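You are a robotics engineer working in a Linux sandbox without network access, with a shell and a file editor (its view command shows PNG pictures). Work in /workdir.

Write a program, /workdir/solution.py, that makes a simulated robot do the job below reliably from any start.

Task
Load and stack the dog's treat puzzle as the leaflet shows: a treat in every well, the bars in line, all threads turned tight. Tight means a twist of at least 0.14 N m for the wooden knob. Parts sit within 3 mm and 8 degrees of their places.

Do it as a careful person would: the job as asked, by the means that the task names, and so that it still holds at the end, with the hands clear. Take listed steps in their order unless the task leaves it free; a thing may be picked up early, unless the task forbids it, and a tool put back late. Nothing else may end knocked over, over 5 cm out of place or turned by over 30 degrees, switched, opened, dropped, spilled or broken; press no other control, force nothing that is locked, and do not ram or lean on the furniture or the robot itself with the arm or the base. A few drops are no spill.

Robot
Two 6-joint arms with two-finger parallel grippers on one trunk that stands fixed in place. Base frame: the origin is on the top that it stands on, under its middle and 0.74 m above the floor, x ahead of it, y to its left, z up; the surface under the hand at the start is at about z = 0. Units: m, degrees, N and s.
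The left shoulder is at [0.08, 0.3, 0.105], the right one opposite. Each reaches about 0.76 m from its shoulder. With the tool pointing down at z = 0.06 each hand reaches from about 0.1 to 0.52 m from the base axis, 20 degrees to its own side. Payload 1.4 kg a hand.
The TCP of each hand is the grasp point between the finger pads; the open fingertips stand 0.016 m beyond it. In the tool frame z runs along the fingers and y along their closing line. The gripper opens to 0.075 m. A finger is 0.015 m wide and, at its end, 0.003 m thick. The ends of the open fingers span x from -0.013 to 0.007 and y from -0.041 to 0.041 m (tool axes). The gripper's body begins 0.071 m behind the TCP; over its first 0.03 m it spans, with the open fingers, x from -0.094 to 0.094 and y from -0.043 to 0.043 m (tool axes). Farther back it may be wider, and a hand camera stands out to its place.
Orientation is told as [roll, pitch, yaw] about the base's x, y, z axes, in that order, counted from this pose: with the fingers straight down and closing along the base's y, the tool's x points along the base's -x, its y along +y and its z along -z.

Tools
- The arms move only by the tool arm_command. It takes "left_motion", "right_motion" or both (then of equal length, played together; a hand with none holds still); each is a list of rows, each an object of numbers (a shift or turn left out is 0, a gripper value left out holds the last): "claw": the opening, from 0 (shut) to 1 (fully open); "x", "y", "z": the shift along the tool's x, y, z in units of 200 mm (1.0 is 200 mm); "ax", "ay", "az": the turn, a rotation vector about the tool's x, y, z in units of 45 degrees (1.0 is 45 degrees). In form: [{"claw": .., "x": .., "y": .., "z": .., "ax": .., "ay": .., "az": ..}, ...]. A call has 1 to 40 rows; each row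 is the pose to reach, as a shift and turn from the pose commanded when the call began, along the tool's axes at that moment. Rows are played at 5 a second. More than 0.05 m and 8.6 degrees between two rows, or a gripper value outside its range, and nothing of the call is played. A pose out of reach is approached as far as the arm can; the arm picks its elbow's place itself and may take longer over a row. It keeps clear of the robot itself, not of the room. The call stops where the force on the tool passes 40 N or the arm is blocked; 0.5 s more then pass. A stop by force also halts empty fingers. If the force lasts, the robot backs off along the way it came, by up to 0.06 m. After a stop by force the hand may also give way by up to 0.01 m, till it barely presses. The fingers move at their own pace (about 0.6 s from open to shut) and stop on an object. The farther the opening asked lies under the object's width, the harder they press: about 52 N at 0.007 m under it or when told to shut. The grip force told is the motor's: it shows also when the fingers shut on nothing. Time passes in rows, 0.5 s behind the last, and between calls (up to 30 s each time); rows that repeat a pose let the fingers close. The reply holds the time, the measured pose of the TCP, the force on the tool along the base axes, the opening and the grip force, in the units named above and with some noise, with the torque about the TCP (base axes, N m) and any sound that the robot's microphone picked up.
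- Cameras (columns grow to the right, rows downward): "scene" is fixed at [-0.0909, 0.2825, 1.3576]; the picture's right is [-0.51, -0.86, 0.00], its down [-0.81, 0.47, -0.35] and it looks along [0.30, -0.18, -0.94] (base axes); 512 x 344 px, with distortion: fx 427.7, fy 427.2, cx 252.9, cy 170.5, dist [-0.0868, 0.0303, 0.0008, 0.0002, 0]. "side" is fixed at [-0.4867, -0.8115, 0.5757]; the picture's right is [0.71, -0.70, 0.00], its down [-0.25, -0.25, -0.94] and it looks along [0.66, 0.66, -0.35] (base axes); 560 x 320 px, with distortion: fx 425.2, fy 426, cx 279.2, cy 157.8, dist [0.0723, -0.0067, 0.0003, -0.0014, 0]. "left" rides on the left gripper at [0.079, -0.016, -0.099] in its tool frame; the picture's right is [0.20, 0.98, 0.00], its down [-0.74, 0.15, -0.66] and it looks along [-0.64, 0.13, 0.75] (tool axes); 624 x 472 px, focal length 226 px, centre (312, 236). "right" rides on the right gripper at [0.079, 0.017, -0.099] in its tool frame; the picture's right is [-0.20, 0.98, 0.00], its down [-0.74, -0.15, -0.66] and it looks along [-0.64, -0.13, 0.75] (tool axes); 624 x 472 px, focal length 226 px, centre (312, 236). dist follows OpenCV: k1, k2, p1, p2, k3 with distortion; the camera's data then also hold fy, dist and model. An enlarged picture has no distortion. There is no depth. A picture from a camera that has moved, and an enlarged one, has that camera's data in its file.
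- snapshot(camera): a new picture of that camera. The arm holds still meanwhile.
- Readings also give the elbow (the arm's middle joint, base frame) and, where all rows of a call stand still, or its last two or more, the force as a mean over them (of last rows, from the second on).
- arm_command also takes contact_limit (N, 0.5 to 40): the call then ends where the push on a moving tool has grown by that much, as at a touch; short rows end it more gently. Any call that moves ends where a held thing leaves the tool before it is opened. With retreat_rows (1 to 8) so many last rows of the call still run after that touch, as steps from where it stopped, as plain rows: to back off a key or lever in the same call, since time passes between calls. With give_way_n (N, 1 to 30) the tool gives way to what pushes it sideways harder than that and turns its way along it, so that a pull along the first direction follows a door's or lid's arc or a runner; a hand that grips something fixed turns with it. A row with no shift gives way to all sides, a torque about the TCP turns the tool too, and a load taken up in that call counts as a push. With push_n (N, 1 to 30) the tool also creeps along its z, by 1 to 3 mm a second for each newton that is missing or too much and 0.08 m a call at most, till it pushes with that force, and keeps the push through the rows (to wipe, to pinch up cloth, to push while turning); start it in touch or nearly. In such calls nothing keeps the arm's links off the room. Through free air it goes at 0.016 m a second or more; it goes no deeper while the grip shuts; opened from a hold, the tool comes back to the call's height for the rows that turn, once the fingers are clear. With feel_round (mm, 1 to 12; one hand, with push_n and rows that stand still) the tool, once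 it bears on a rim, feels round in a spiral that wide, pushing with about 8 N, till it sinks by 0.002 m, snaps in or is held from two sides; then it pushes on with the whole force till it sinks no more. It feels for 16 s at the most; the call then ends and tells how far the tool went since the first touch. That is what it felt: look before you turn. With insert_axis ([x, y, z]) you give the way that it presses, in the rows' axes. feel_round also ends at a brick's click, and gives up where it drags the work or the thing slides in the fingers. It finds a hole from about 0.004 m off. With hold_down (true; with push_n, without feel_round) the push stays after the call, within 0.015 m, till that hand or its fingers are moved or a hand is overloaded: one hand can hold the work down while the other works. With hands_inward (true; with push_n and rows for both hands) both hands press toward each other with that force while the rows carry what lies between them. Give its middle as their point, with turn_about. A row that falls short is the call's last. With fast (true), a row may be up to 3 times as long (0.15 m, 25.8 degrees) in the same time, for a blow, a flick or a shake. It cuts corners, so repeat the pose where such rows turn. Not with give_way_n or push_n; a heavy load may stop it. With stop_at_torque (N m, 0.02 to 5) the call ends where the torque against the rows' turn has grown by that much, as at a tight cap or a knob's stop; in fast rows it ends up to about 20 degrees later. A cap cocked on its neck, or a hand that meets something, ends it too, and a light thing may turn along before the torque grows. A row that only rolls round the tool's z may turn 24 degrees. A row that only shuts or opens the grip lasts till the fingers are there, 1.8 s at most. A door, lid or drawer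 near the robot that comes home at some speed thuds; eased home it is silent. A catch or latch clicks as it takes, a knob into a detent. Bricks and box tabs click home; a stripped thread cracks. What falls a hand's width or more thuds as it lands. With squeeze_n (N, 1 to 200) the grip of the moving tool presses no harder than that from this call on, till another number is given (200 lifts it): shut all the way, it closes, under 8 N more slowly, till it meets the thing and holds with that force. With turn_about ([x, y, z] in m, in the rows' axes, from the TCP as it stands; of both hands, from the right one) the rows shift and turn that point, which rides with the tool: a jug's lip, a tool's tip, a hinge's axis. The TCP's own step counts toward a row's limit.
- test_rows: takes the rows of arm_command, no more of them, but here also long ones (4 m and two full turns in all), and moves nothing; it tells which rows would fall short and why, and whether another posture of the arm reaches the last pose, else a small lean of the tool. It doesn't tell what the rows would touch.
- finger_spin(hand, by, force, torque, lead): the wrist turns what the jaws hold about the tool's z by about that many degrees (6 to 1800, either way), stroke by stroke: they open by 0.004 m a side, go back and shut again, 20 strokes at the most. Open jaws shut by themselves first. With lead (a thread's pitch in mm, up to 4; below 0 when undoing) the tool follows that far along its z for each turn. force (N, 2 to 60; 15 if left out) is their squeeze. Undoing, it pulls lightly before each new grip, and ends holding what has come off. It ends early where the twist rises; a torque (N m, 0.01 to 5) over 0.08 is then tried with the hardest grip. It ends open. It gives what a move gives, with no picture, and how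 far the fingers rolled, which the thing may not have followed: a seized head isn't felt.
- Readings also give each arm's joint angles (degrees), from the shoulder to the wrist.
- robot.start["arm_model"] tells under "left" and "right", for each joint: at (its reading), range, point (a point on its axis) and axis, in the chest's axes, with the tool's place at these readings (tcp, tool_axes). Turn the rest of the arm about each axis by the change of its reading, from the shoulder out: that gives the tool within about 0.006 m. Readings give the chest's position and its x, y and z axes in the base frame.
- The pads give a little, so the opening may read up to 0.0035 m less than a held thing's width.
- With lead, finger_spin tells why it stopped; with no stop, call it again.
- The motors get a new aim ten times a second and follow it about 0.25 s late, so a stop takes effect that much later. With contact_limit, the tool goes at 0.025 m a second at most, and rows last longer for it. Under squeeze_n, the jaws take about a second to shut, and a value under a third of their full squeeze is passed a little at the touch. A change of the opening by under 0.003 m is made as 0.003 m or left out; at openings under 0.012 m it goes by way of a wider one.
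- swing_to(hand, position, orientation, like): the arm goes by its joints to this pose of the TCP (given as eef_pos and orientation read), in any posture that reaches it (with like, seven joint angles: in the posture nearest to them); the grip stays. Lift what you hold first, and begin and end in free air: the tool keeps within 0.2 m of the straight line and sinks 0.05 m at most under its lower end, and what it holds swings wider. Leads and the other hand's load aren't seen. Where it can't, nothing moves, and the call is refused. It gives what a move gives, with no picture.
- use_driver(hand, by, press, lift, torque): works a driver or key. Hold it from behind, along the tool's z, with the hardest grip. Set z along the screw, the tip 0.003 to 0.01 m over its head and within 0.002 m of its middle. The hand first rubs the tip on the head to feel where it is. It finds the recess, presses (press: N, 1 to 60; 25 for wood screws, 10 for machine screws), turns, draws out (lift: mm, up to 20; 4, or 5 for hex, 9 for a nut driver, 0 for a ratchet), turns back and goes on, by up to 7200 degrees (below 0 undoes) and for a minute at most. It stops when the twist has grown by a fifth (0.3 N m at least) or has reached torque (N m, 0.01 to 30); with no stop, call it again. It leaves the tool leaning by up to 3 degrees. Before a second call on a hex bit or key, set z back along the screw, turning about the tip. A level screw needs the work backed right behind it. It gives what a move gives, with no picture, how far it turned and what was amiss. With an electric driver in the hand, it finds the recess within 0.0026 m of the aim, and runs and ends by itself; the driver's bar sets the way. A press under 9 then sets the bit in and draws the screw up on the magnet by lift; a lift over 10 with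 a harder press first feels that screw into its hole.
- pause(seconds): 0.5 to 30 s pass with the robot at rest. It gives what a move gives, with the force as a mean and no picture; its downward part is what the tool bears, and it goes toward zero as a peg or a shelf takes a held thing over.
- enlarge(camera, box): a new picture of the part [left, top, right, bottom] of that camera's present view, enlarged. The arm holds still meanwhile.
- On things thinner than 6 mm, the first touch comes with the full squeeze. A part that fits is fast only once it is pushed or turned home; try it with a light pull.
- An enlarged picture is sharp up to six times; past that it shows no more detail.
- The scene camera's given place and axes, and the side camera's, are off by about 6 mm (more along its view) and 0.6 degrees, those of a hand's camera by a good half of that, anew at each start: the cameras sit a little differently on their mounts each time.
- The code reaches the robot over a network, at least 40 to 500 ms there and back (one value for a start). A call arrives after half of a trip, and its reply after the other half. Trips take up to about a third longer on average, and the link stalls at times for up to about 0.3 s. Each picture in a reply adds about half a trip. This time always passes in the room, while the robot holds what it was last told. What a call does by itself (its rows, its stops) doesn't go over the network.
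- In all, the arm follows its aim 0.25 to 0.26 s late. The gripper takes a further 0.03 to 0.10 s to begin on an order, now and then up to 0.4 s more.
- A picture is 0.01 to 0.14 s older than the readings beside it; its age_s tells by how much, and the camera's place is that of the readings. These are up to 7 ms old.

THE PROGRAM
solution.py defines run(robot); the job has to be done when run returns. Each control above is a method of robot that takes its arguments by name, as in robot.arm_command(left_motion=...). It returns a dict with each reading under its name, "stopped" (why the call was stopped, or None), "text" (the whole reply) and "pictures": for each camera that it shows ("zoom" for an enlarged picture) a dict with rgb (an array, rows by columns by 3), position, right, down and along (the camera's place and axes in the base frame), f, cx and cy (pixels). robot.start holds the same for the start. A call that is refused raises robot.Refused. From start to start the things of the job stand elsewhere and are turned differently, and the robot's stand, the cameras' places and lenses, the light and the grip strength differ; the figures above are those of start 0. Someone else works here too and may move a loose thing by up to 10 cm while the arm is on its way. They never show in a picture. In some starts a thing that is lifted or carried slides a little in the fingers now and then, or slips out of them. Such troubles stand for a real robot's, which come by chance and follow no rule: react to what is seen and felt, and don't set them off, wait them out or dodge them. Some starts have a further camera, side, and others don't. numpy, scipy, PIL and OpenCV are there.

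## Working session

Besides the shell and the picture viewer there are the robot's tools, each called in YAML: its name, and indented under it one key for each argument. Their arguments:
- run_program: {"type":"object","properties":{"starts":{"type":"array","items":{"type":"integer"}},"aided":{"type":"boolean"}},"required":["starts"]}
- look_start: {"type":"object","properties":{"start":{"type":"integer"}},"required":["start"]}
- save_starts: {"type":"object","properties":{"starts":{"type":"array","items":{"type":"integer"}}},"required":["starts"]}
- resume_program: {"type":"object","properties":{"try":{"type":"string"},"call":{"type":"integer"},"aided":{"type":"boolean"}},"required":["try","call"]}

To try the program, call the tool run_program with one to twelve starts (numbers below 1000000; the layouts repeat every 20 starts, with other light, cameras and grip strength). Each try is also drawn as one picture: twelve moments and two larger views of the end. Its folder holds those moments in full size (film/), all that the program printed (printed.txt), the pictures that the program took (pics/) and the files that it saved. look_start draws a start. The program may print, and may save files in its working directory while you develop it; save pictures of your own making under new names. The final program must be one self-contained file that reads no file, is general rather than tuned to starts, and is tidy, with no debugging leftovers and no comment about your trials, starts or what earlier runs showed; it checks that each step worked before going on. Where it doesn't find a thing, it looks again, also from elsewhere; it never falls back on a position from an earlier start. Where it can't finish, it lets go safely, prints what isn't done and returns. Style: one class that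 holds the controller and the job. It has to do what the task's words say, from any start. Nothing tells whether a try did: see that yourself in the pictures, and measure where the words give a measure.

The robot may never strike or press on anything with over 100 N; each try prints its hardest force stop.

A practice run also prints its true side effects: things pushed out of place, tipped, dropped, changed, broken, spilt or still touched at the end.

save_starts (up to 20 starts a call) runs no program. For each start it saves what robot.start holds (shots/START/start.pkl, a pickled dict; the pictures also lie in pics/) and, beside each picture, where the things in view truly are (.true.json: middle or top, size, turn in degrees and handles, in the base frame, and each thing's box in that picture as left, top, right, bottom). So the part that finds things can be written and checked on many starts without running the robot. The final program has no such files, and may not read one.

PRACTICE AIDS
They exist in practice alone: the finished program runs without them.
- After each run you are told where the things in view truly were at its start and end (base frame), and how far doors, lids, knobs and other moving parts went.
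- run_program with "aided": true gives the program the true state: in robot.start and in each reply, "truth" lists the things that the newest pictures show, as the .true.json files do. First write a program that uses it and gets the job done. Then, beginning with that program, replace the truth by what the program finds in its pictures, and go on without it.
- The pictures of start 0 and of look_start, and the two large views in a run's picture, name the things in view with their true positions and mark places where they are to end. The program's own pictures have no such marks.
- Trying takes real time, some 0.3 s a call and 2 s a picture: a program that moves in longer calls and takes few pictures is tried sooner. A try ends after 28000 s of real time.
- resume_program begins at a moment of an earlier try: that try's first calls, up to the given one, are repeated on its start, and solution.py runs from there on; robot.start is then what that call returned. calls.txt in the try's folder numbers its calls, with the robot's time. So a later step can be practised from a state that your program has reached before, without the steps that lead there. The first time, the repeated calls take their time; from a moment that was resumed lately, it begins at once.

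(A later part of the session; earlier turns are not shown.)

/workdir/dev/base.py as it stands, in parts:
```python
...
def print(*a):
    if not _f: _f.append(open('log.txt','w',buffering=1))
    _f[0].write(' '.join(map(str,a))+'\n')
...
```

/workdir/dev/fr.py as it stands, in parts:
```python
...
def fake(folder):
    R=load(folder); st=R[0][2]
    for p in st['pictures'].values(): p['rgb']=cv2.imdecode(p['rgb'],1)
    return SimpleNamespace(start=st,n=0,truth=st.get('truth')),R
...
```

```bash
cd /workdir && cat src/20_motion.py src/30_vision.py
```

```text
    # ---- Moving ----

    def take_reading(self, reply, swung=None, way=0):
        """Updates the joint angles, refined by the finer position reading and less the shoulder's play."""
        self.reply = reply
        for hand, arm in self.arms.items():
            joints = np.radians(reply[hand + "_joint angles"])[JOINTS]
            places = self.forward(hand, joints + 1e-5 * np.eye(7, 6))[:, :3, 3]
            slope = (places[:6] - places[6]) / 1e-5
            miss = np.array(reply[hand + "_eef_pos"]) - places[6]
            joints += slope @ np.linalg.solve(slope.T @ slope + 0.04 * np.eye(3), miss)
            joints[0] += np.clip(-way if hand == swung else arm.joints[0] - joints[0], -SHOULDER_PLAY, SHOULDER_PLAY)
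            self.fade_belief(hand + " wobble", np.exp(-np.linalg.norm(joints - arm.joints) / 0.5), WOBBLE)
            arm.joints = joints

    def follow(self, hand, path, opening=None, touching=False, **options):
        """Plays a row per set of joint angles, each joint led by the lag that its friction causes."""
        arm = self.arms[hand]
        for first in range(0, len(path), 39):
            part = path[first:first + 39]
            lag = FRICTION_LAG + LAG_PER_METRE_OF_REACH * self.stretch(hand, self.forward(hand, part[-1]))
            commands, previous, ways = [], arm.joints, np.zeros(6)
            for joints in part:
                moving = np.abs(joints - previous) > np.radians(0.1)
                ways = np.where(moving, np.sign(joints - previous), ways)
                previous = np.where(moving, joints, previous)
                commands.append(joints + ways * lag + arm.load)
            commands = np.clip(commands + commands[-1:], arm.limits[0] + 0.01, arm.limits[1] - 0.01)
            poses = self.forward(hand, commands)
            steps = inverse(arm.command) @ poses
            rows = [dict(zip(("x", "y", "z", "ax", "ay", "az"), row))
                    for row in np.c_[steps[:, :3, 3] / 0.2, rotvec_of(steps) / np.radians(45)].tolist()]
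            if opening is not None:
                rows[0]["claw"] = min(opening / FULL_OPENING, 1.0)
            swung = hand if np.ptp(np.append(part[:, 0], arm.joints[0])) > 3 * SHOULDER_PLAY else None
            self.take_reading(self.robot.arm_command(**{hand + "_motion": rows}, **options), swung, ways[0])
            if self.reply["stopped"] or any("out of reach" in key for key in self.reply):
                self.lose_command(hand)
                return False
            arm.command = poses[-1]
            if not touching:
                arm.load += 0.35 * np.abs(ways) * (commands[-1] - arm.joints - ways * lag - arm.load)
        return True

    def lose_command(self, hand):
        """After a call that ended on its own, the robot aims at about where it stands."""
        arm = self.arms[hand]
        arm.command, arm.load = self.forward(hand, arm.joints), np.zeros(6)

    def eased(self, hand, waypoints, speed):
        """Joint angles per row along waypoints, starting and ending gently."""
        poses = self.forward(hand, waypoints)
        steps = inverse(poses[:-1]) @ poses[1:]
        rows = np.maximum(np.linalg.norm(steps[:, :3, 3], axis=1) * 5 / speed,
                          np.linalg.norm(rotvec_of(steps), axis=1) / np.radians(6))
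        marks = np.append(0, np.cumsum(rows + 1e-9))
        count = int(marks[-1]) + (3 if marks[-1] > 0.5 else 1)
        pace = np.minimum(1, np.minimum(np.arange(count) + 1, np.arange(count)[::-1] + 0.5) / 2)
        wanted = np.cumsum(pace) / pace.sum() * marks[-1]
        return np.stack([np.interp(wanted, marks, column) for column in waypoints.T], axis=1)

    def straight(self, hand, pose, speed=0.06, **options):
        """Moves the tool along a straight line."""
        here = self.pose(hand)
        step = inverse(here) @ pose
        shares = np.linspace(0, 1, 9)[:, None]
        waypoints = self.joints_for(hand, here @ frame(shares * step[:3, 3], shares * rotvec_of(step)))
        return self.follow(hand, self.eased(hand, waypoints, speed), **options)

    def settle(self, hand, pose, tolerance=0.001):
        """Corrects the tool's pose in free air. The large joints move in jerks, so the wrist does the last bit."""
        arm = self.arms[hand]
        for _ in range(5):
            places = self.tool_at(hand, arm.joints + 1e-5 * np.eye(7, 6))[:, :3, 3]
            miss, step = pose[:3, 3] - places[6], self.joints_for(hand, pose) - arm.joints
            if abs(miss[2]) > 1.5 * tolerance or np.abs(step).max() > np.radians(1.5):
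                step[np.abs(step) < min(np.radians(0.2), 0.7 * np.abs(step[1:3]).max())] = 0
            elif np.linalg.norm(miss[:2]) > tolerance:
                step = np.r_[0, 0, 0, np.linalg.solve((places[3:5] - places[6])[:, :2].T / 1e-5, miss[:2]), 0]
            else:
                break
            if np.linalg.norm(miss) > 0.012 or not self.follow(hand, arm.joints[None] + step):
                break

    def set_grip(self, hand, opening, **options):
        row = {"claw": float(np.clip(opening / FULL_OPENING, 0, 1))}
        self.take_reading(self.robot.arm_command(**{hand + "_motion": [row] * 4}, **options))

    @staticmethod
    def hand_points(opening):
        """Points on the surface of the fingers, the gripper's body and the camera, in the tool frame."""
        cuts = np.array([np.interp(np.linspace(0, 6, 16), np.arange(7), column) for column in FINGER_CUTS.T]).T
        fingers = [(x, side * (opening / 2 + y), z) for z, back, front, thickness in cuts for side in (1, -1)
                   for x in np.linspace(back, front, 2 + int((front - back) / 0.012)) for y in (0, thickness)]
        body = [(x, y, -0.06) for x in np.linspace(-0.094, 0.007, 9) for y in np.linspace(-0.045, 0.045, 9)]
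        camera = [(0.087 + x, y, -0.109 + z) for x, z in ((0.02, 0), (0.01, 0.01), (0, 0.02), (-0.01, 0.01), (-0.02, 0),
                                                          (-0.04, -0.008), (-0.06, -0.008))
                  for y in np.linspace(-0.032, 0.032, 5)]
        return np.array(fingers + body + camera)

    def clearance(self, poses, points, ignored=()):
        """For each tool pose, how far points that ride with the tool stay from everything else."""
        points = apply(poses, points)
        x, y, z = np.moveaxis(points, -1, 0)
        leaflet = 0.9 * (self.leaflet_foot - x) + 0.4 * z
        trunk = np.hypot(x, y) - 0.05
        things = self.distance_to([name for name in self.things if name not in ignored], points)
        return np.min([z, leaflet, trunk, things], axis=(0, -1))

    def travel(self, hand, goal, opening=None):
        """Goes to joint angles by the lowest way that keeps the hand and its load clear."""
        arm, held = self.arms[hand], self.held_by(hand)
        points = self.hand_points(max(self.opening(hand), opening or 0))
        if held:
            load = np.vstack([self.corners(held), self.corners(held) * [1, 0.3, 1]])
            points = np.vstack([points, apply(inverse(self.pose(hand)) @ self.pose(held), load)])
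        ends = self.tool_at(hand, np.array([arm.joints, goal]))
        at_ends = self.clearance(ends, points, [held])
        routes = []
        for height in np.arange(0.05, 0.2, 0.015):
            raised = self.joints_for(hand, up(np.maximum(height - ends[:, 2, 3], 0)) @ ends)
            raised = np.clip(raised, arm.limits[0] + 0.03, arm.limits[1] - 0.03)
            waypoints = np.vstack([np.linspace(a, b, 6) for a, b in zip([arm.joints, *raised], [*raised, goal])])
            poses = self.tool_at(hand, self.eased(hand, waypoints, 0.05))
            from_ends = np.linalg.norm(poses[:, None, :2, 3] - ends[:, :2, 3], axis=-1)
            wanted = np.minimum(0.016, (at_ends - 0.002 + 0.2 * from_ends).min(axis=1))
            routes.append(((self.clearance(poses, points, [held]) - wanted).min(), waypoints))
            if routes[-1][0] > 0:
                break
        waypoints = max(routes, key=lambda route: route[0])[1]
        if not self.follow(hand, self.eased(hand, waypoints, 0.12 if held else 0.17), opening):
            raise Trouble(f"the {hand} arm was stopped on its way ({self.reply['stopped']})")

    def park(self, hand):
        """Folds the arm to its own side, out of the scene camera's view of the things."""
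        arm = self.arms[hand]
        goal = np.radians([65 * arm.signs[0] * np.sign(arm.foot[1]), -18, 112, 78, 90, 0])
        if np.abs(goal - arm.joints).max() > 0.1:
            self.travel(hand, goal)

    # ---- Measuring in pictures ----

    def stated_camera(self, camera):
        picture = self.robot.start["pictures"][camera]
        return frame(picture["position"], rotvec_of(np.transpose([picture[k] for k in ("right", "down", "along")])))

    def camera_pose(self, camera, state=None):
        state = self.state if state is None else state
        error = state[..., self.slots[camera + " mount"]]
        carrier = self.pose(camera if camera in HANDS else None, state)
        return carrier @ self.mounts[camera] @ frame(error[..., :3], error[..., 3:])

    def view(self, camera, points, margin):
        """A new picture, enlarged so that it shows the points and a margin around them."""
        whole = self.robot.start["pictures"][camera]
        local = apply(inverse(self.camera_pose(camera)), np.array(points, float))
        local[:, 2] = np.maximum(local[:, 2], 0.03)
        local = np.vstack([local + [margin, margin, 0], local - [margin, margin, 0]])
        lens = np.array([[whole["f"], 0, whole["cx"]], [0, whole["f"], whole["cy"]], [0, 0, 1.0]])
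        spots = cv2.projectPoints(local, np.zeros(3), np.zeros(3), lens, np.array(whole.get("dist", [0] * 5), float))[0]
        size = np.array(whole["rgb"].shape[1::-1])
        spots = np.clip(spots[:, 0], 0, size)
        half = size / 2 * max((np.ptp(spots, axis=0) / size).max(), 1 / 3 if camera in HANDS else 1 / 6)
        middle = np.clip((spots.min(axis=0) + spots.max(axis=0)) / 2, half, size - half)
        box = np.rint(np.r_[middle - half, middle + half]).astype(int).tolist()
        picture = self.robot.enlarge(camera=camera, box=box)["pictures"]["zoom"]
        rgb = cv2.GaussianBlur(np.asarray(picture["rgb"], np.float32), (0, 0), 0.8)
        return SimpleNamespace(camera=camera, rgb=rgb, focal=picture["f"], size=np.array(rgb.shape[1::-1]),
                               centre=np.array([picture["cx"], picture["cy"]]) - 0.5)

    @staticmethod
    def pixels(view, points):
        """Projects points given in the camera's frame."""
        return view.centre + view.focal * points[..., :2] / np.maximum(points[..., 2:], 1e-3)

    @staticmethod
    def sample(image, pixels):
        return cv2.remap(image, pixels.astype(np.float32), None, cv2.INTER_CUBIC, borderMode=cv2.BORDER_REPLICATE)

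    def open_to_view(self, view, points):
        """Which points lie inside the picture and not behind the camera's own hand."""
        free = np.zeros(view.size[::-1], np.uint8)
        free[4:-4, 4:-4] = 1
        into_camera = inverse(self.camera_pose(view.camera))
        if view.camera in HANDS:
            half = self.opening(view.camera) / 2
            lumps = [[(x, side * (half + y), z) for z, back, front, thickness in FINGER_CUTS[i:i + 2]
                      for x in (back, front) for y in (0, thickness)] for i in range(6) for side in (1, -1)]
            lumps.append([(x, y, z) for x in (-0.094, 0.007) for y in (-0.05, 0.05) for z in (-0.055, -0.12)])
            for lump in lumps:
                corners = self.pixels(view, apply(into_camera @ self.pose(view.camera), np.array(lump)))
                cv2.fillConvexPoly(free, cv2.convexHull(np.rint(corners).astype(np.int32)), 0)
            free = cv2.erode(free, np.ones((5, 5), np.uint8))
        column, row = np.clip(np.rint(self.pixels(view, apply(into_camera, points))), 0, view.size - 1).astype(int).T
        return free[row, column] > 0

    def visible_edges(self, view, name):
        """Points and tangents, in their own frame, of the edges of a thing or of a hand's fingers."""
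        if name in HANDS:
            rows = [[a + share * (b - a) + [0, self.opening(name) / 2, 0], unit(b - a)]
                    for a, b in FINGER_EDGES for share in np.linspace(0, 1, 2 + int(np.linalg.norm(b - a) / 0.002))]
            return np.vstack([rows, np.multiply(rows, [1, -1, 1])])
        pose, eye = self.pose(name), self.camera_pose(view.camera)[:3, 3]
        edges = edge_points(self.form(name), apply(inverse(pose), eye)[0])
        edges = edges[self.open_to_view(view, apply(pose, edges[:, 0]))]
        probes = apply(pose, edges[:, 0] + 0.0003 * edges[:, 2])[:, None]
        reach = np.append(np.arange(0, 0.01, 0.001), np.arange(0.01, 0.16, 0.003))[:, None]
        seen = self.distance_to(self.things, probes + reach * unit(eye - probes)).min(axis=1) > 0
        if self.form(name).fillet:
            seen &= self.distance_to([name], probes - reach[:20] * unit(eye - probes)).min(axis=1) > 0
        return edges[seen, :2]

    def project_edges(self, view, name, edges, state):
        """Pixels and normals of the edge points, and how the pixels change with the state."""
        states = state + 1e-6 * np.eye(len(state) + 1, len(state))
        relative = inverse(self.camera_pose(view.camera, states)) @ self.pose(name, states)
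        places = self.pixels(view, apply(relative, edges[:, 0]))
        ahead = self.pixels(view, apply(relative[-1], edges[:, 0] + 1e-4 * edges[:, 1]))
        normals = unit(ahead - places[-1])[:, ::-1] * [1, -1]
        return places[-1], normals, np.moveaxis(places[:-1] - places[-1], 0, -1) / 1e-6

    @staticmethod
    def edge_maps(rgb):
        """How clearly each pixel lies on an edge, for eight directions of the edge's normal."""
        logs = np.log(np.maximum(rgb, 0) + 15)
        across, down = (cv2.Sobel(logs, cv2.CV_32F, *order) / 8 for order in ((1, 0), (0, 1)))
        slopes = np.array([np.linalg.norm(np.cos(a) * across + np.sin(a) * down, axis=2)
                           for a in np.arange(8) * np.pi / 8], np.float32)
        return np.maximum(slopes - np.roll(slopes, 4, axis=0), 0) / (slopes + 0.04)

    def rough_fit(self, view, name, edges):
        """The state, among those that the belief allows, that best lays the model over the picture's edges."""
        places, normals, slopes = self.project_edges(view, name, edges, self.state)
        values, vectors = np.linalg.eigh(self.covariance)
        root = vectors * np.sqrt(np.maximum(values, 0))
        _, sizes, modes = np.linalg.svd(slopes.reshape(-1, len(root)) @ root, full_matrices=False)
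        sizes = sizes / np.sqrt(len(places))
        if sizes[0] < 1:
            return self.state
        modes, sizes = root @ modes[sizes > 0.4].T, sizes[sizes > 0.4]
        chosen = self.random.permutation(len(places))[:160]
        places, shifts = places[chosen], slopes[chosen] @ modes
        bins = np.rint(np.arctan2(normals[chosen, 1], normals[chosen, 0]) * 8 / np.pi).astype(int) % 8
        maps = self.edge_maps(view.rgb)
        draws = 1.2 * self.random.standard_normal((6000, len(sizes)))
        for blur in (4, 3, 2, 1.5, 1, 0.7):
            blurred = np.array([cv2.GaussianBlur(layer, (0, 0), blur) for layer in maps])
            spots = np.clip(np.rint(places[..., None] + shifts @ draws.T), 0, view.size[:, None] - 1).astype(int)
            scores = blurred[bins[:, None], spots[:, 1], spots[:, 0]].mean(axis=0)
            best = draws[np.argsort(-scores * np.exp(-0.004 * np.sum(draws ** 2, axis=1)))[:40]]
            scatter = self.random.standard_normal((2400, len(sizes))) * np.minimum(0.5, 0.6 * blur / sizes)
            draws = np.vstack([best, np.repeat(best, 60, axis=0) + scatter])
        return self.state + modes @ best[0]

    def nearest_edges(self, view, places, normals, reach):
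        """How far along each normal the picture's edge lies, and whether there is one."""
        steps = np.arange(-reach - 1, reach + 1.01, 0.25)
        lines = places[:, None] + steps[:, None] * normals[:, None]
        sideways = normals[:, None, ::-1] * [1, -1]
        colours = sum(self.sample(view.rgb, lines + side * sideways) for side in (-1, 0, 1)) / 3
        slopes = np.linalg.norm(colours[:, 4:] - colours[:, :-4], axis=2) / (colours.mean(axis=(1, 2))[:, None] + 15)
        middle, steps = slopes[:, 1:-1], steps[3:-3]
        peaks = (middle >= slopes[:, :-2]) & (middle >= slopes[:, 2:]) & (middle > 0.03)
        best = np.argmax(peaks * middle * np.exp(-0.5 * (steps / reach) ** 2), axis=1)
        return steps[best], peaks.any(axis=1)

    def fit(self, view, name):
        """One filter update: the share of the thing's edges that was found, the new state and its covariance."""
        before = self.state
        edges = self.visible_edges(view, name)
        if len(edges) > 20:
            self.state = self.rough_fit(view, name, edges)
            edges = self.visible_edges(view, name)
        state, self.state = self.state, before
        if len(edges) <= 20:
            return 0, before, self.covariance
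        scale = view.focal / (inverse(self.camera_pose(view.camera)) @ self.pose(name))[2, 3]
        noise = np.hypot(0.4, 0.00018 * scale)
        for reach in noise * np.array([8, 6, 4, 4, 4]):
            places, normals, slopes = self.project_edges(view, name, edges, state)
            gaps, found = self.nearest_edges(view, places, normals, reach)
            slopes = np.einsum("pi,pis->ps", normals, slopes)
            wanted, misses = gaps + slopes @ (state - before), gaps / 2
            for _ in range(3):
                weights = found * min(1, 30 / len(edges)) / noise ** 2 / (1 + (3 * misses / reach) ** 2) ** 2
                information = slopes.T @ (weights[:, None] * slopes)
                covariance = np.linalg.solve(np.eye(len(state)) + self.covariance @ information, self.covariance)
                state = before + covariance @ slopes.T @ (weights * wanted)
                misses = wanted - slopes @ (state - before)
        gaps, found = self.nearest_edges(view, *self.project_edges(view, name, edges, state)[:2], 8 * noise)
        return np.mean(found & (np.abs(gaps) < 2.3 * noise)), state, (covariance + covariance.T) / 2

    def measure(self, view, name):
        """Updates the belief from a picture if the thing is recognised in it."""
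        share, state, covariance = self.fit(view, name)
        if share > 0.5:
            self.state, self.covariance = state, covariance
        return share > 0.5

    def look(self, camera, names, margin=0.012):
        """Takes a picture of the things and measures them; returns those that were recognised."""
        points = np.vstack([apply(self.pose(name), self.corners(name)) for name in names])
        view = self.view(camera, points, margin)
        return [name for name in names if self.measure(view, name)]
```

```bash
cd /workdir && cat src/50_plan.py src/60_actions.py src/70_job.py src/99_run.py; cat dev/harness.py
```

```text
    # ---- Planning ----

    def seat_pose(self, seat):
        return self.pose(seat.support) @ frame([seat.along, 0, seat.height])

    def misfit(self, name, goal):
        """How far a thing is from a pose: sideways, in height, and in turn (a half turn makes no difference)."""
        offset = inverse(goal) @ self.pose(name)
        return np.linalg.norm(offset[:2, 3]), offset[2, 3], np.degrees(abs(wrap(heading(offset), np.pi)))

    @staticmethod
    def grasps(kind):
        """Tool poses in a thing's frame, by tilt and by side."""
        grip = GRIPS[kind]
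        tip = FINGERTIP * [kind != "knob", 1, 1]
        return HALF_TURNS @ up(grip.tip) @ turn("y", -np.radians(grip.tilts))[:, None] @ DOWN @ frame(-tip)

    @staticmethod
    def drop_of(kind, seat):
        """From how high above its seat a thing is lowered."""
        return WELL_DEPTH + 0.01 if kind == "treat" else POST_TOP + 0.006 - seat.height

    def reach(self, hand, poses, rise):
        """The joints' least room, in degrees, at tool poses and a little way above them."""
        return np.min([self.joint_room(hand, self.joints_for(hand, up(h) @ poses)) for h in (0, rise)], axis=0)

    def space(self, poses, opening, rise, ignored):
        """The open hand's least clearance on its way down to tool poses."""
        way = up(np.linspace(0.003, rise, 6)) @ poses[..., None, :, :]
        return self.clearance(way, self.hand_points(opening), ignored).min(axis=-1)

    def ease(self, hand, poses, opening, rise, ignored):
        """Rates tool poses: below 0 they can't be taken, at 1 they leave room to spare."""
        space = self.space(poses, opening, rise, ignored)
        return np.min([(self.reach(hand, poses, rise) - 1.5) / 5, (space - 0.0005) / 0.003,
                       np.minimum((0.58 - self.stretch(hand, poses)) / 0.15, 1)], axis=0)

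    def choose_grasp(self, name, goal, drop):
        """The easiest way to take a thing and set it down at a pose: ease, hand, grasp and opening."""
        kind = self.things[name].kind
        grip, grasps, choices = GRIPS[kind], self.grasps(kind), []
        for hand in HANDS:
            setting = self.ease(hand, goal @ grasps, grip.width + 0.005, drop, [name]).max(axis=1, keepdims=True)
            poses = self.pose(name) @ grasps
            rolls = np.abs(self.joints_for(hand, poses)[..., 5])
            for opening in grip.openings:
                ease = np.minimum(self.ease(hand, poses, opening, grip.hover, [name]), setting)
                ease += opening - grip.openings[0] - 0.02 * rolls - 0.02 * np.arange(len(grasps))[:, None]
                choices.append((ease.max(), hand, grasps.reshape(-1, 4, 4)[ease.argmax()], opening))
        return max(choices, key=lambda choice: choice[0])

    def vantage(self, hand, point, distances):
        """Joint angles from which the hand's camera looks down on a point as steeply as it can."""
        offset = point - self.arms[hand].foot
        leans = np.radians(np.arange(0, 45, 5))[:, None, None]
        rays = np.sin(leans + 0.45) * [-1, 0, 0] + np.cos(leans + 0.45) * [0, 0, 1]
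        poses = (frame(point, [0, 0, np.arctan2(offset[1], offset[0])])
                 @ frame(rays * np.array(distances)[:, None], leans * [0, -1, 0])
                 @ DOWN @ frame(-self.mounts[hand][:3, 3])).reshape(-1, 4, 4)
        joints = self.joints_for(hand, poses)
        clear = self.clearance(poses, self.hand_points(FULL_OPENING))
        return joints[np.argmax(np.minimum(np.minimum(self.joint_room(hand, joints) / 4, clear / 0.02), 1))]

    # ---- Handling things ----

    def look_from_above(self, hand, names, margin=0.012):
        """Takes the hand's camera over the first of the things; returns those that it recognises."""
        point = self.pose(names[0])[:3, 3]
        small = self.things[names[0]].kind in ("treat", "knob")
        self.use(hand)
        self.travel(hand, self.vantage(hand, point, (0.17, 0.19, 0.21) if small else (0.26, 0.24, 0.22)), FULL_OPENING)
        return self.look(hand, names, margin)

    def use(self, hand):
        """Gets the other arm out of the way."""
        self.park(HANDS[hand == "left"])

    def move(self, hand, pose, speed=0.06, **options):
        if not self.straight(hand, pose, speed, **options):
            raise Trouble(f"the {hand} arm was stopped ({self.reply['stopped']})")

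    def pick(self, name, goal, drop):
        """Grips a thing in a way that suits its goal; returns the hand."""
        kind = self.things[name].kind
        grip = GRIPS[kind]
        for _ in range(3):
            ease, hand, grasp, opening = self.choose_grasp(name, goal, drop)
            if ease < -0.4:
                raise Trouble(f"no grasp suits the {name}")
            self.use(hand)
            self.travel(hand, self.joints_for(hand, up(grip.hover) @ self.pose(name) @ grasp), opening)
            self.doubt(name, [2, 2, 0], [0, 0, 3])
            if not self.look(hand, [name]):
                raise Trouble(f"the {name} isn't where it was")
            offset = inverse(self.pose(name)) @ self.pose(hand) @ inverse(grasp)
            if np.linalg.norm(offset[:2, 3]) < 0.008 and abs(heading(offset)) < 0.2:
                break
        target = self.pose(name) @ grasp
        self.move(hand, up(grip.hover - 0.01) @ target)
        self.settle(hand, up(grip.hover - 0.01) @ target, 0.002)
        self.move(hand, target, 0.04)
        self.settle(hand, target, 0.0012)
        offset = self.pose(hand)[:3, 3] - target[:3, 3]
        if np.linalg.norm(offset) > 0.004:
            raise Trouble(f"the fingers don't get down around the {name}")
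        closing = self.pose(hand)[:3, 1]
        centred = frame(closing * (offset @ closing)) @ self.pose(name)
        self.believe(name, kind, centred, [1, 0.4, 0.7], [2, 2, 1.5], hand)
        self.set_grip(hand, 0, squeeze_n=grip.force)
        self.check_hold(hand, name)
        return hand

    def check_hold(self, hand, name):
        if self.opening(hand) < GRIPS[self.things[name].kind].width - 0.007:
            raise Trouble(f"the {name} isn't in the fingers")

    def release(self, hand, name, goal, support, rise):
        """Lets go of a thing that rests on the level of its goal, and draws the hand up."""
        kind = self.things[name].kind
        offset = inverse(goal) @ self.pose(name)
        resting = goal @ frame(offset[:3, 3] * [1, 1, 0], [0, 0, heading(offset)])
        self.set_grip(hand, self.opening(hand) + (0.006 if kind == "treat" else 0.016))
        self.believe(name, kind, resting, [1, 1, 0.3], [0.3, 0.3, 3], support)
        self.arms[hand].load[:] = 0
        self.move(hand, up(rise) @ self.pose(hand))

    def place(self, hand, name, seat):
        """Carries a held thing over its seat, measures both there, and lowers it."""
        kind = self.things[name].kind
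        grip, drop = GRIPS[kind], self.drop_of(kind, seat)

        def hold():
            return inverse(self.pose(name)) @ self.pose(hand)

        def target(height):
            return up(height) @ self.seat_pose(seat) @ side @ hold()

        poses = self.seat_pose(seat) @ HALF_TURNS @ hold()
        rolls = np.abs(self.joints_for(hand, poses)[:, 5])
        side = HALF_TURNS[np.argmax(self.ease(hand, poses, grip.width + 0.005, drop, [name]) - 0.02 * rolls)]
        self.move(hand, up(0.025) @ self.pose(hand))
        self.check_hold(hand, name)
        # From a little to its side, the camera sees past the post and past the thing itself.
        aside = frame([0, np.sign(self.mounts[hand][1, 3]) * (grip.width + 0.003), 0])
        self.travel(hand, self.joints_for(hand, target(drop + 0.004) @ aside))
        self.check_hold(hand, name)
        self.doubt(name, [1, 0.1, 1], [0.5, 2, 0.5])
        self.doubt("base", [0.5, 0.5, 0], [0, 0, 0.3])
        if not self.look(hand, [name]) or seat.support not in self.look(hand, sorted({"base", seat.support})):
            raise Trouble(f"the {name} can't be lined up with the {seat.support}")
        self.move(hand, target(drop))
        self.settle(hand, target(drop - 0.001))
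        if kind == "treat":
            self.move(hand, target(0.003), 0.04)
            self.settle(hand, target(0.003))
            self.move(hand, target(-0.003), 0.02, touching=True)
        elif kind == "knob":
            return
        else:
            self.move(hand, target(drop - 0.016), 0.02, touching=True)
            self.move(hand, target(-0.002), 0.04, touching=True)
        if self.misfit(name, self.seat_pose(seat))[1] > 0.004:
            raise Trouble(f"the {name} doesn't go down into its place")
        self.release(hand, name, self.seat_pose(seat), seat.support, drop)
        self.look_from_above(hand, [name, seat.support])

    # ---- The job ----

    def calibrate(self):
        """Finds where each hand and its camera truly are, from the fingers and from things seen in the survey."""
        for hand, names in (("left", ["blue bar", "yellow bar", "red bar"]), ("right", ["treat tray", "knob"])):
            tips = apply(self.pose(hand), np.vstack([self.visible_edges(None, hand)[:, 0]]))
            self.measure(self.view(hand, tips, 0.01), hand)
            self.look_from_above(hand, ["base"], 0.05)
            self.look_from_above(hand, names, 0.03)

    def fill(self, seat):
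        names = [name for name in self.things if name.startswith(seat.part) and name not in self.seated.values()]
        goal, drop = self.seat_pose(seat), self.drop_of(self.things[names[0]].kind, seat)
        name = max(names, key=lambda name: self.choose_grasp(name, goal, drop)[0])
        self.place(self.pick(name, goal, drop), name, seat)
        self.seated[seat] = name

    def run(self):
        self.survey()
        self.calibrate()
        for seat in SEATS:
            self.fill(seat)


def run(robot):
    TreatPuzzleJob(robot).run()

# ======== development harness ========
import pickle, time, os, traceback, copy
np.set_printoptions(suppress=True, linewidth=220, precision=1)
class Tap:
    def __init__(s, robot):
        s.r = robot; s.start = robot.start; s.Refused = robot.Refused; s.n = 0; s.truth = robot.start.get('truth')
        s.f = open('replies.pkl', 'wb'); s.dump('start', {}, robot.start)
    def dump(s, name, kw, r):
        r = dict(r); r['pictures'] = {c: dict(p, rgb=cv2.imencode('.png', p['rgb'])[1]) for c, p in r.get('pictures', {}).items()}
        pickle.dump((name, kw, r), s.f); s.f.flush()
    def __getattr__(s, name):
        def call(**kw):
            s.n += 1
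            r = getattr(s.r, name)(**kw); s.dump(name, kw, r)
            if r.get('pictures') and r.get('truth'): s.truth = r['truth']
            extra = {k: v for k, v in r.items() if not k.startswith(('left_', 'right_', 'chest', 'time_s', 'text', 'pictures', 'truth', 'taken', 'stops so far')) and 'joints allow' not in k and v and name != 'enlarge'}
            if extra: LOG('   !!', s.n, name, extra)
            return r
        return call
_log = []; _ims = {}
def LOG(*a):
    if not _log: _log.append(open('log.txt', 'w', buffering=1))
    _log[0].write(' '.join(map(str, a)) + '\n')
def PS(T): return '%s %s' % (T[:3, 3] * 1e3, np.degrees([lean(T), heading(T)]))
class Dev(TreatPuzzleJob):
    save_fits = True
    def follow(s, hand, path, opening=None, touching=False, **o):
        ok = super().follow(hand, path, opening, touching, **o)
        G, T = s.tool_at(hand, path[-1]), s.pose(hand)
        LOG('  mv', s.robot.n, hand[0], len(path), 'T' if touching else '', G[:3, 3] * 1e3, 'err', (T - G)[:3, 3] * 1e3, np.degrees(rotvec_of(T @ inverse(G))), 'F', s.reply[hand + '_force'], 'op', s.opening(hand))
        return ok
    def set_grip(s, hand, opening, **o):
        super().set_grip(hand, opening, **o); LOG('  grip', s.robot.n, hand[0], round(opening, 4), '->', s.opening(hand), s.reply[hand + '_grip_force'])
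    def view(s, camera, points, margin):
        v = super().view(camera, points, margin); v.n = s.robot.n; return v
    def truth_of(s, n):
        P = s.pose(n); c = [t for t in s.robot.truth or [] if all(w in t['name'].split() for w in n.split() if not w.isdigit())]
        if not c or s.things[n].parent in HANDS and 0: return ''
        t = min(c, key=lambda t: np.linalg.norm(t['centre'] - P[:3, 3])); mid = apply(P, np.array([0, 0, t['size'][2] / 2]))[0]
        return 'vs truth %s yaw %.1f tilt %s' % ((mid - t['centre']) * 1e3, wrap(np.degrees(heading(P)) - t['yaw'], 180), t['tilt'])
    def fit(s, view, n):
        if s.save_fits: s.checkpoint('f%03d' % s.robot.n, (view, n))
        share, state, cov = super().fit(view, n)
        old = s.state; C = view.camera
        if _ims.get('v') is not view: _ims['v'] = view; _ims['im'] = (255 * (np.clip(view.rgb[..., ::-1], 0, 255) / 255) ** .8).astype(np.uint8).copy()
        im = _ims['im']
        A = inverse(s.camera_pose(C)) @ s.pose(n); s.state = state; B = inverse(s.camera_pose(C)) @ s.pose(n)
        E = s.visible_edges(view, n)
        LOG('  see', s.robot.n, C[0], n, len(E), 'q=%.2f' % share, PS(s.pose(n)), 'moved', s.camera_pose(C)[:3, :3] @ (B - A)[:3, 3] * 1e3, '' if n in HANDS else s.truth_of(n))
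        for u in s.pixels(view, apply(B, E[:, 0])): cv2.circle(im, tuple(int(v) for v in u * 16), 10, (255, 255, 0) if share > .5 else (255, 0, 255), -1, cv2.LINE_AA, 4)
        s.state = old
        cv2.putText(im, str(s.robot.n), (5, 25), 0, .9, (255, 255, 255), 2)
        os.makedirs('fits', exist_ok=True); cv2.imwrite('fits/%03d.jpg' % s.robot.n, im)
        return share, state, cov
    def fill(s, seat):
        s.checkpoint('s%d' % SEATS.index(seat)); super().fill(seat)
    def choose_grasp(s, name, *a):
        r = super().choose_grasp(name, *a); LOG('  grasp', name, 'ease %.2f' % r[0], r[1], 'tilt %.0f' % (180 - np.degrees(lean(r[2]))), r[3]); return r
    if not hasattr(TreatPuzzleJob, 'survey'):
      def survey(j):
        for h in HANDS: j.park(h)
        j.robot.snapshot(camera='scene'); truth = j.robot.truth; T = {t['name']: t for t in truth}
        for y in (-0.36, -0.12, 0.12, 0.38): j.view('scene', [[0.33, y, 0]], 0.2)
        def put(n, kind, t, dy=0): j.believe(n, kind, frame(np.r_[np.array(t['centre'][:2])+np.random.normal(0,.002,2), t['foot_top_z'][0]], [0, 0, np.radians(t['yaw']+dy)]), [6, 6, .2], [.1, .1, 1.5])
        put('base', 'base', T['treat puzzle base']); put('blue bar', 'bar', T['blue treat bar']); put('yellow bar', 'bar', T['yellow treat bar']); put('red bar', 'cover', T['red cover bar'])
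        put('knob', 'knob', T['wooden knob']); put('treat tray', 'treat tray', T['dog treat tray'], 90); put('parts tray', 'parts tray', T['puzzle parts tray'], 90)
        tr = []
        for i, t in enumerate(truth):
            if t['name'].endswith('dog treat'): tr.append(t['name'].split()[0] + ' treat %d' % i); put(tr[-1], 'treat', t)
        j.look('scene', ['base'], .03); j.look('scene', ['treat tray', 'knob'] + tr, .02); j.look('scene', ['blue bar', 'yellow bar', 'red bar', 'parts tray'], .02)
    def checkpoint(s, tag, extra=None):
        os.makedirs('ck', exist_ok=True); f = 'ck/%s.pkl' % tag
        while os.path.exists(f): f = f[:-4] + 'b.pkl'
        if extra: v = copy.copy(extra[0]); v.rgb = cv2.imencode('.png', np.clip(np.rint(v.rgb), 0, 255).astype(np.uint8))[1]; extra = (v, extra[1])
        else: LOG('== checkpoint', tag, 'call', s.robot.n)
        d = {k: v for k, v in s.__dict__.items() if k != 'robot'}; d['seated'] = {tuple(k): v for k, v in s.seated.items()}; d['reply'] = {k: v for k, v in s.reply.items() if k != 'pictures'}
        pickle.dump((d, s.robot.n, extra), open(f, 'wb'))
    @classmethod
    def restore(cls, robot, folder, tag):
        s = cls.__new__(cls); d, n, extra = pickle.load(open('%s/ck/%s.pkl' % (folder, tag), 'rb')); s.__dict__.update(d); s.robot = robot; robot.n = n; s.seated = {Seat(*k): v for k, v in s.seated.items()}
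        s.origin = getattr(s, 'origin', None) or ('/workdir/runs/010_start8' if '012_' in folder else os.path.abspath(folder))
        robot.start = pickle.load(open(s.origin + '/replies.pkl', 'rb'))[2]
        for p in robot.start['pictures'].values(): p['rgb'] = cv2.imdecode(p['rgb'], 1)
        if extra: extra[0].rgb = cv2.imdecode(extra[0].rgb, 1).astype(np.float32)
        return (s, *extra) if extra else s
def _traced(name):
    def f(s, *a, **k):
        LOG('>', name, *[x for x in a if isinstance(x, (str, int))], '@', s.robot.n, 't', s.reply['time_s'])
        try: return getattr(TreatPuzzleJob, name)(s, *a, **k)
        except Trouble as e: LOG('> TROUBLE in', name, e); raise
    return f
for _n in ('survey', 'pick', 'place', 'release', 'fit_knob', 'shift_base', 'recover', 'calibrate', 'line_up', 'screw_down', 'inspect'):
    if hasattr(TreatPuzzleJob, _n): setattr(Dev, _n, _traced(_n))
def run(robot):
    j = Dev(Tap(robot))
    try: j.run()
    except Exception: LOG(traceback.format_exc()); print('EXC', traceback.format_exc()[-300:])
    j.checkpoint('end')
```

```bash
cd /workdir && ls runs shots/0 shots/0/pics view | head -120; cat dev/fr.py dev/r.py mont.py L; cat shots/0/pics/000_scene.true.json | head -80
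```

```text
runs:
002_start13
003_start14
004_start18
005_start18
005_start19
005_start38
006_start18
007_start8
008_start8
009_start8
010_start8
011_start8
012_start8
013_start8
014_start8
015_start8
016_start8
017_start8

shots/0:
pics
start.pkl

shots/0/pics:
000_left.json
000_left.png
000_left.true.json
000_right.json
000_right.png
000_right.true.json
000_scene.json
000_scene.png
000_scene.true.json
000_side.json
000_side.png
000_side.true.json

view:
a.png
b.png
m.png
scenes0.png
scenes1.png
t.png
import sys; sys.path.insert(0,'dev')
from devprog import *
import devprog
devprog._log.append(open('/dev/null','w'))
def load(folder):
    f=open(folder+'/replies.pkl','rb'); R=[]
    while True:
        try: R.append(pickle.load(f))
        except EOFError: return R
def fake(folder):
    R=load(folder); st=R[0][2]
    for p in st['pictures'].values(): p['rgb']=cv2.imdecode(p['rgb'],1)
    return SimpleNamespace(start=st,n=0,truth=st.get('truth')),R
if __name__=='__main__':
    np.set_printoptions(precision=2)
    rb,R=fake(sys.argv[1]); j=TreatPuzzleJob(rb)
    cmd={h:j.arms[h].command for h in HANDS}; prev={h:np.degrees(j.arms[h].joints) for h in HANDS}; pc=dict(prev)
    for i,(n,kw,r) in enumerate(R):
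        if n!='arm_command': continue
        for h in HANDS:
            if h+'_motion' in kw:
                w=kw[h+'_motion'][-1]
                cmd[h]=cmd[h]@frame([w.get(k,0)*.2 for k in 'xyz'],[w.get(k,0)*np.radians(45) for k in ('ax','ay','az')])
                c=np.degrees(j.backward(h,cmd[h])); q=np.array(r[h+'_joint angles'])[JOINTS]
                print(i,h[0],len(kw[h+'_motion']),'dc',c-pc[h],'dq',q-prev[h],'lag',c-q); prev[h]=q; pc[h]=c
def tk(j, tag):
    r=j.robot.snapshot(camera='side'); return [(t['name'][:3],t['centre'][2],t['yaw']) for t in r['truth'] if t['name'] in ('wooden knob','red cover bar','treat puzzle base')]
def run(robot):
    j = Dev.restore(Tap(robot), '/workdir/runs/016_start8', 'k3'); h='left'; seat=SEATS[-1]; arm=j.arms[h]
    try:
        j.take_reading(j.robot.pause(seconds=.5)); LOG(tk(j,'start'))
        def steps(n,d):
            for i in range(n):
                r=j.robot.arm_command(left_motion=[{'az':d/45}]*4); LOG('step',d,r['left_orientation'][2],r['left_torque'][2],r['left_opening'],tk(j,''))
        j.set_grip(h,.05); j.robot.arm_command(left_motion=[{'z':-.005/.2}]*2); j.robot.arm_command(left_motion=[{'az':-i*9/45} for i in range(1,13)]); j.set_grip(h,0,squeeze_n=200)
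        steps(3,-1); steps(4,-8); steps(12,3); steps(10,6)
    except Exception: LOG(traceback.format_exc()); print('EXC', traceback.format_exc()[-200:])
    j.checkpoint('end')
import sys
from PIL import Image
def mont(files,out,cols=3,scale=1.0):
    ims=[Image.open(f).convert('RGB') for f in files]
    ims=[i.resize((int(i.width*scale),int(i.height*scale)),Image.LANCZOS) for i in ims]
    w=max(i.width for i in ims);h=max(i.height for i in ims)
    W=Image.new('RGB',(w*min(cols,len(ims)),h*((len(ims)+cols-1)//cols)))
    for k,i in enumerate(ims): W.paste(i,((k%cols)*w,(k//cols)*h))
    W.save(out)
if __name__=='__main__':
    mont(sys.argv[4:],sys.argv[1],int(sys.argv[2]),float(sys.argv[3]))
#!/bin/bash
# L folder pattern [from] [to]
grep -E "${2:-.}" /workdir/runs/$1*/log.txt | sed 's/  */ /g; s/\[ /[/g' | cut -c1-${W:-150} | sed -n "${3:-1},${4:-70}p"
{"time_s": 0.0, "things": [{"name": "treat puzzle base", "centre": [0.418, 0.101, 0.049], "size": [0.24, 0.11, 0.099], "yaw": 71.0, "tilt": 0, "foot_top_z": [0.0, 0.099], "box": [182, 137, 256, 180]}, {"name": "beige dog treat", "centre": [0.438, -0.123, 0.011], "size": [0.035, 0.02, 0.013], "yaw": 59.0, "tilt": 0, "foot_top_z": [0.004, 0.017], "box": [268, 121, 278, 128]}, {"name": "beige dog treat", "centre": [0.284, -0.226, 0.011], "size": [0.035, 0.02, 0.013], "yaw": 173.0, "tilt": 0, "foot_top_z": [0.004, 0.017], "box": [318, 141, 327, 152]}, {"name": "blue treat bar", "centre": [0.38, 0.38, 0.015], "size": [0.2, 0.056, 0.022], "yaw": -90.0, "tilt": 0, "foot_top_z": [0.004, 0.026], "box": [120, 195, 157, 230]}, {"name": "brown dog treat", "centre": [0.342, -0.178, 0.011], "size": [0.035, 0.02, 0.013], "yaw": -154.0, "tilt": 0, "foot_top_z": [0.004, 0.017], "box": [296, 135, 307, 143]}, {"name": "brown dog treat",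 "centre": [0.303, -0.294, 0.007], "size": [0.035, 0.02, 0.013], "yaw": 94.0, "tilt": 0, "foot_top_z": [0.0, 0.013], "box": [330, 129, 341, 138]}, {"name": "yellow treat bar", "centre": [0.465, 0.38, 0.015], "size": [0.2, 0.056, 0.022], "yaw": -90.0, "tilt": 0, "foot_top_z": [0.004, 0.026], "box": [109, 177, 153, 208]}, {"name": "green dog treat", "centre": [0.348, -0.129, 0.011], "size": [0.035, 0.02, 0.013], "yaw": -95.0, "tilt": 0, "foot_top_z": [0.004, 0.017], "box": [283, 140, 294, 148]}, {"name": "green dog treat", "centre": [0.37, -0.26, 0.011], "size": [0.035, 0.02, 0.013], "yaw": 173.0, "tilt": 0, "foot_top_z": [0.004, 0.017], "box": [312, 117, 322, 127]}, {"name": "red cover bar", "centre": [0.295, 0.38, 0.011], "size": [0.2, 0.056, 0.014], "yaw": -90.0, "tilt": 0, "foot_top_z": [0.004, 0.018], "box": [131, 221, 170, 252]}, {"name": "wooden knob", "centre": [0.452, -0.175, 0.02], "size": [0.036, 0.036, 0.032], "yaw": 90.0, "tilt": 0, "foot_top_z": [0.004, 0.036], "box": [279, 108, 289, 119]}, {"name": "puzzle parts tray", "centre": [0.38, 0.38, 0.007], "size": [0.25, 0.27, 0.014], "yaw": -90.0, "tilt": 0, "foot_top_z": [0.0, 0.014], "box": [100, 168, 203, 264]}, {"name": "dog treat tray", "centre": [0.37, -0.175, 0.007], "size": [0.2, 0.24, 0.014], "yaw": -90.0, "tilt": 0, "foot_top_z": [0.0, 0.014], "box": [255, 95, 339, 175]}, {"name": "leaflet", "centre": [0.642, 0.096, 0.133], "size": [0.42, 0.193, 0.265], "yaw": -90.0, "tilt": 0, "foot_top_z": [0.0, 0.265], "box": [107, 26, 255, 146]}]}
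```

View /workdir/start0/pics/000_scene.png

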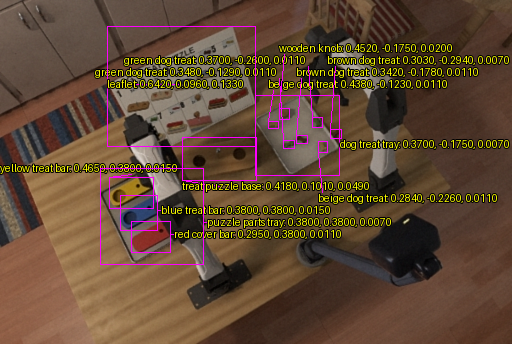

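```bash
cd /workdir && export OMP_NUM_THREADS=1 OPENBLAS_NUM_THREADS=1; for r in runs/*; do echo $r $(ls $r/pics | grep -c zoom.png) $(ls $r | tr '\n' ' '); done; ls runs/010_start8/pics | grep png | head -20; python3 - <<'E'
import sys; sys.path.insert(0,'dev')
from fr import *
rb,R=fake('runs/010_start8')
for i,(n,kw,r) in enumerate(R[:14]):
    print(i,n,{k:v for k,v in kw.items() if 'motion' not in k},{c:(cv2.imdecode(p['rgb'],1).shape if i else p['rgb'].shape,round(p['f'])) for c,p in r['pictures'].items()})
E
```

```text
runs/002_start13 7 calls.txt film film.png pics printed.txt solution.py
runs/003_start14 0 calls.txt film film.png log.pkl pics printed.txt solution.py
runs/004_start18 17 calls.txt film film.png log.pkl pics printed.txt s002_right.png s003_left.png s005_right.png s006_left.png s008_right.png s009_left.png s011_right.png s012_left.png s013_zright.png s015_right.png s016_left.png s017_zright.png s019_right.png s020_left.png s021_zside.png s022_zscene.png s024_zside.png s025_zside.png s026_zscene.png s028_zside.png s029_zside.png s030_zside.png s031_zscene.png s032_zside.png s033_zscene.png s034_zscene.png s036_left.png s038_left.png s040_left.png s042_left.png s043_zscene.png s046_left.png s049_left.png s051_left.png s053_left.png s056_left.png s059_left.png s061_left.png s063_left.png s066_left.png s069_left.png s071_left.png s073_left.png s076_left.png s079_left.png s081_left.png s083_left.png s086_left.png s089_left.png s091_left.png s093_left.png s096_left.png s099_left.png s101_left.png s103_left.png s109_left.png s110_zleft.png s112_left.png s113_zleft.png solution.py
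runs/005_start18 0 calls.txt film film.png log.pkl pics printed.txt s002_left.png s004_left.png s006_left.png s008_left.png s010_left.png s012_left.png s014_left.png s016_left.png s018_left.png s020_left.png s022_left.png s024_left.png s026_left.png s028_left.png s030_left.png s032_left.png s034_left.png s036_left.png s038_left.png s040_left.png s042_left.png s044_left.png s046_left.png s048_left.png s050_left.png s052_left.png s054_left.png s056_left.png s058_left.png s060_left.png s062_left.png s064_left.png s066_left.png s068_left.png s070_left.png s072_left.png s074_left.png s076_left.png s078_left.png s080_left.png s083_right.png s085_right.png s087_right.png s089_right.png s091_right.png s093_right.png s095_right.png s097_right.png s099_right.png s101_right.png s103_right.png s105_right.png s107_right.png s109_right.png solution.py
runs/005_start19 0 calls.txt film film.png log.pkl pics printed.txt s002_left.png s004_left.png s006_left.png s008_left.png s010_left.png s012_left.png s014_left.png s016_left.png s018_left.png s020_left.png s022_left.png s024_left.png s026_left.png s028_left.png s030_left.png s032_left.png s034_left.png s036_left.png s038_left.png s040_left.png s042_left.png s044_left.png s046_left.png s048_left.png s050_left.png s052_left.png s054_left.png s056_left.png s058_left.png s060_left.png s062_left.png s064_left.png s066_left.png s068_left.png s070_left.png s072_left.png s074_left.png s076_left.png s078_left.png s080_left.png s083_right.png s085_right.png s087_right.png s089_right.png s091_right.png s093_right.png s095_right.png s097_right.png s099_right.png s101_right.png s103_right.png s105_right.png s107_right.png s109_right.png solution.py
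runs/005_start38 0 calls.txt film film.png log.pkl pics printed.txt s002_left.png s004_left.png s006_left.png s008_left.png s010_left.png s012_left.png s014_left.png s016_left.png s018_left.png s020_left.png s022_left.png s024_left.png s026_left.png s028_left.png s030_left.png s032_left.png s034_left.png s036_left.png s038_left.png s040_left.png s042_left.png s044_left.png s046_left.png s048_left.png s050_left.png s052_left.png s054_left.png s056_left.png s058_left.png s060_left.png s062_left.png s064_left.png s066_left.png s068_left.png s070_left.png s072_left.png s074_left.png s076_left.png s078_left.png s080_left.png s083_right.png s085_right.png s087_right.png s089_right.png s091_right.png s093_right.png s095_right.png s097_right.png s099_right.png s101_right.png s103_right.png s105_right.png s107_right.png s109_right.png solution.py
runs/006_start18 0 calls.txt film film.png log.pkl log.txt pics printed.txt s003_left.png s005_left.png s007_left.png s008_scene.png s010_left.png s011_scene.png solution.py
runs/007_start8 7 calls.txt ck film film.png fits log.txt pics printed.txt replies.pkl solution.py
runs/008_start8 0 calls.txt film film.png log.txt pics printed.txt replies.pkl solution.py
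runs/009_start8 16 calls.txt ck film film.png fits log.txt pics printed.txt replies.pkl solution.py
runs/010_start8 25 calls.txt ck film film.png fits log.txt pics printed.txt replies.pkl solution.py
runs/011_start8 0 calls.txt film film.png log.txt pics printed.txt replies.pkl self.pkl solution.py
runs/012_start8 20 calls.txt ck film film.png fits log.txt pics printed.txt replies.pkl solution.py
runs/013_start8 12 calls.txt ck film film.png fits log.txt pics printed.txt replies.pkl solution.py
runs/014_start8 3 calls.txt ck film film.png fits log.txt pics printed.txt replies.pkl solution.py
runs/015_start8 2 calls.txt ck film film.png fits log.txt pics printed.txt replies.pkl solution.py
runs/016_start8 0 calls.txt ck film film.png log.txt pics printed.txt replies.pkl solution.py
runs/017_start8 0 calls.txt ck film film.png log.txt pics printed.txt replies.pkl solution.py
000_left.png
000_right.png
000_scene.png
000_side.png
004_scene.png
005_zoom.png
006_zoom.png
007_zoom.png
008_zoom.png
009_zoom.png
010_zoom.png
011_zoom.png
012_zoom.png
015_zoom.png
017_zoom.png
018_zoom.png
023_zoom.png
025_zoom.png
028_zoom.png
036_zoom.png
0 start {} {'scene': ((344, 512, 3), 396), 'right': ((472, 624, 3), 226), 'left': ((472, 624, 3), 226), 'side': ((320, 560, 3), 425)}
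1 arm_command {} {}
2 arm_command {} {}
3 snapshot {'camera': 'scene'} {'scene': ((344, 512, 3), 396)}
4 enlarge {'camera': 'scene', 'box': [207, 6, 407, 141]} {'zoom': ((346, 512, 3), 979)}
5 enlarge {'camera': 'scene', 'box': [140, 51, 347, 191]} {'zoom': ((346, 512, 3), 962)}
6 enlarge {'camera': 'scene', 'box': [69, 100, 283, 244]} {'zoom': ((346, 512, 3), 930)}
7 enlarge {'camera': 'scene', 'box': [0, 157, 221, 305]} {'zoom': ((346, 512, 3), 876)}
8 enlarge {'camera': 'scene', 'box': [126, 137, 291, 248]} {'zoom': ((346, 512, 3), 1216)}
9 enlarge {'camera': 'scene', 'box': [197, 63, 367, 177]} {'zoom': ((346, 512, 3), 1178)}
10 enlarge {'camera': 'scene', 'box': [8, 164, 232, 314]} {'zoom': ((346, 512, 3), 867)}
11 enlarge {'camera': 'left', 'box': [153, 137, 454, 365]} {'zoom': ((472, 624, 3), 468)}
12 arm_command {} {}
13 enlarge {'camera': 'left', 'box': [72, 0, 464, 296]} {'zoom': ((472, 624, 3), 360)}
```

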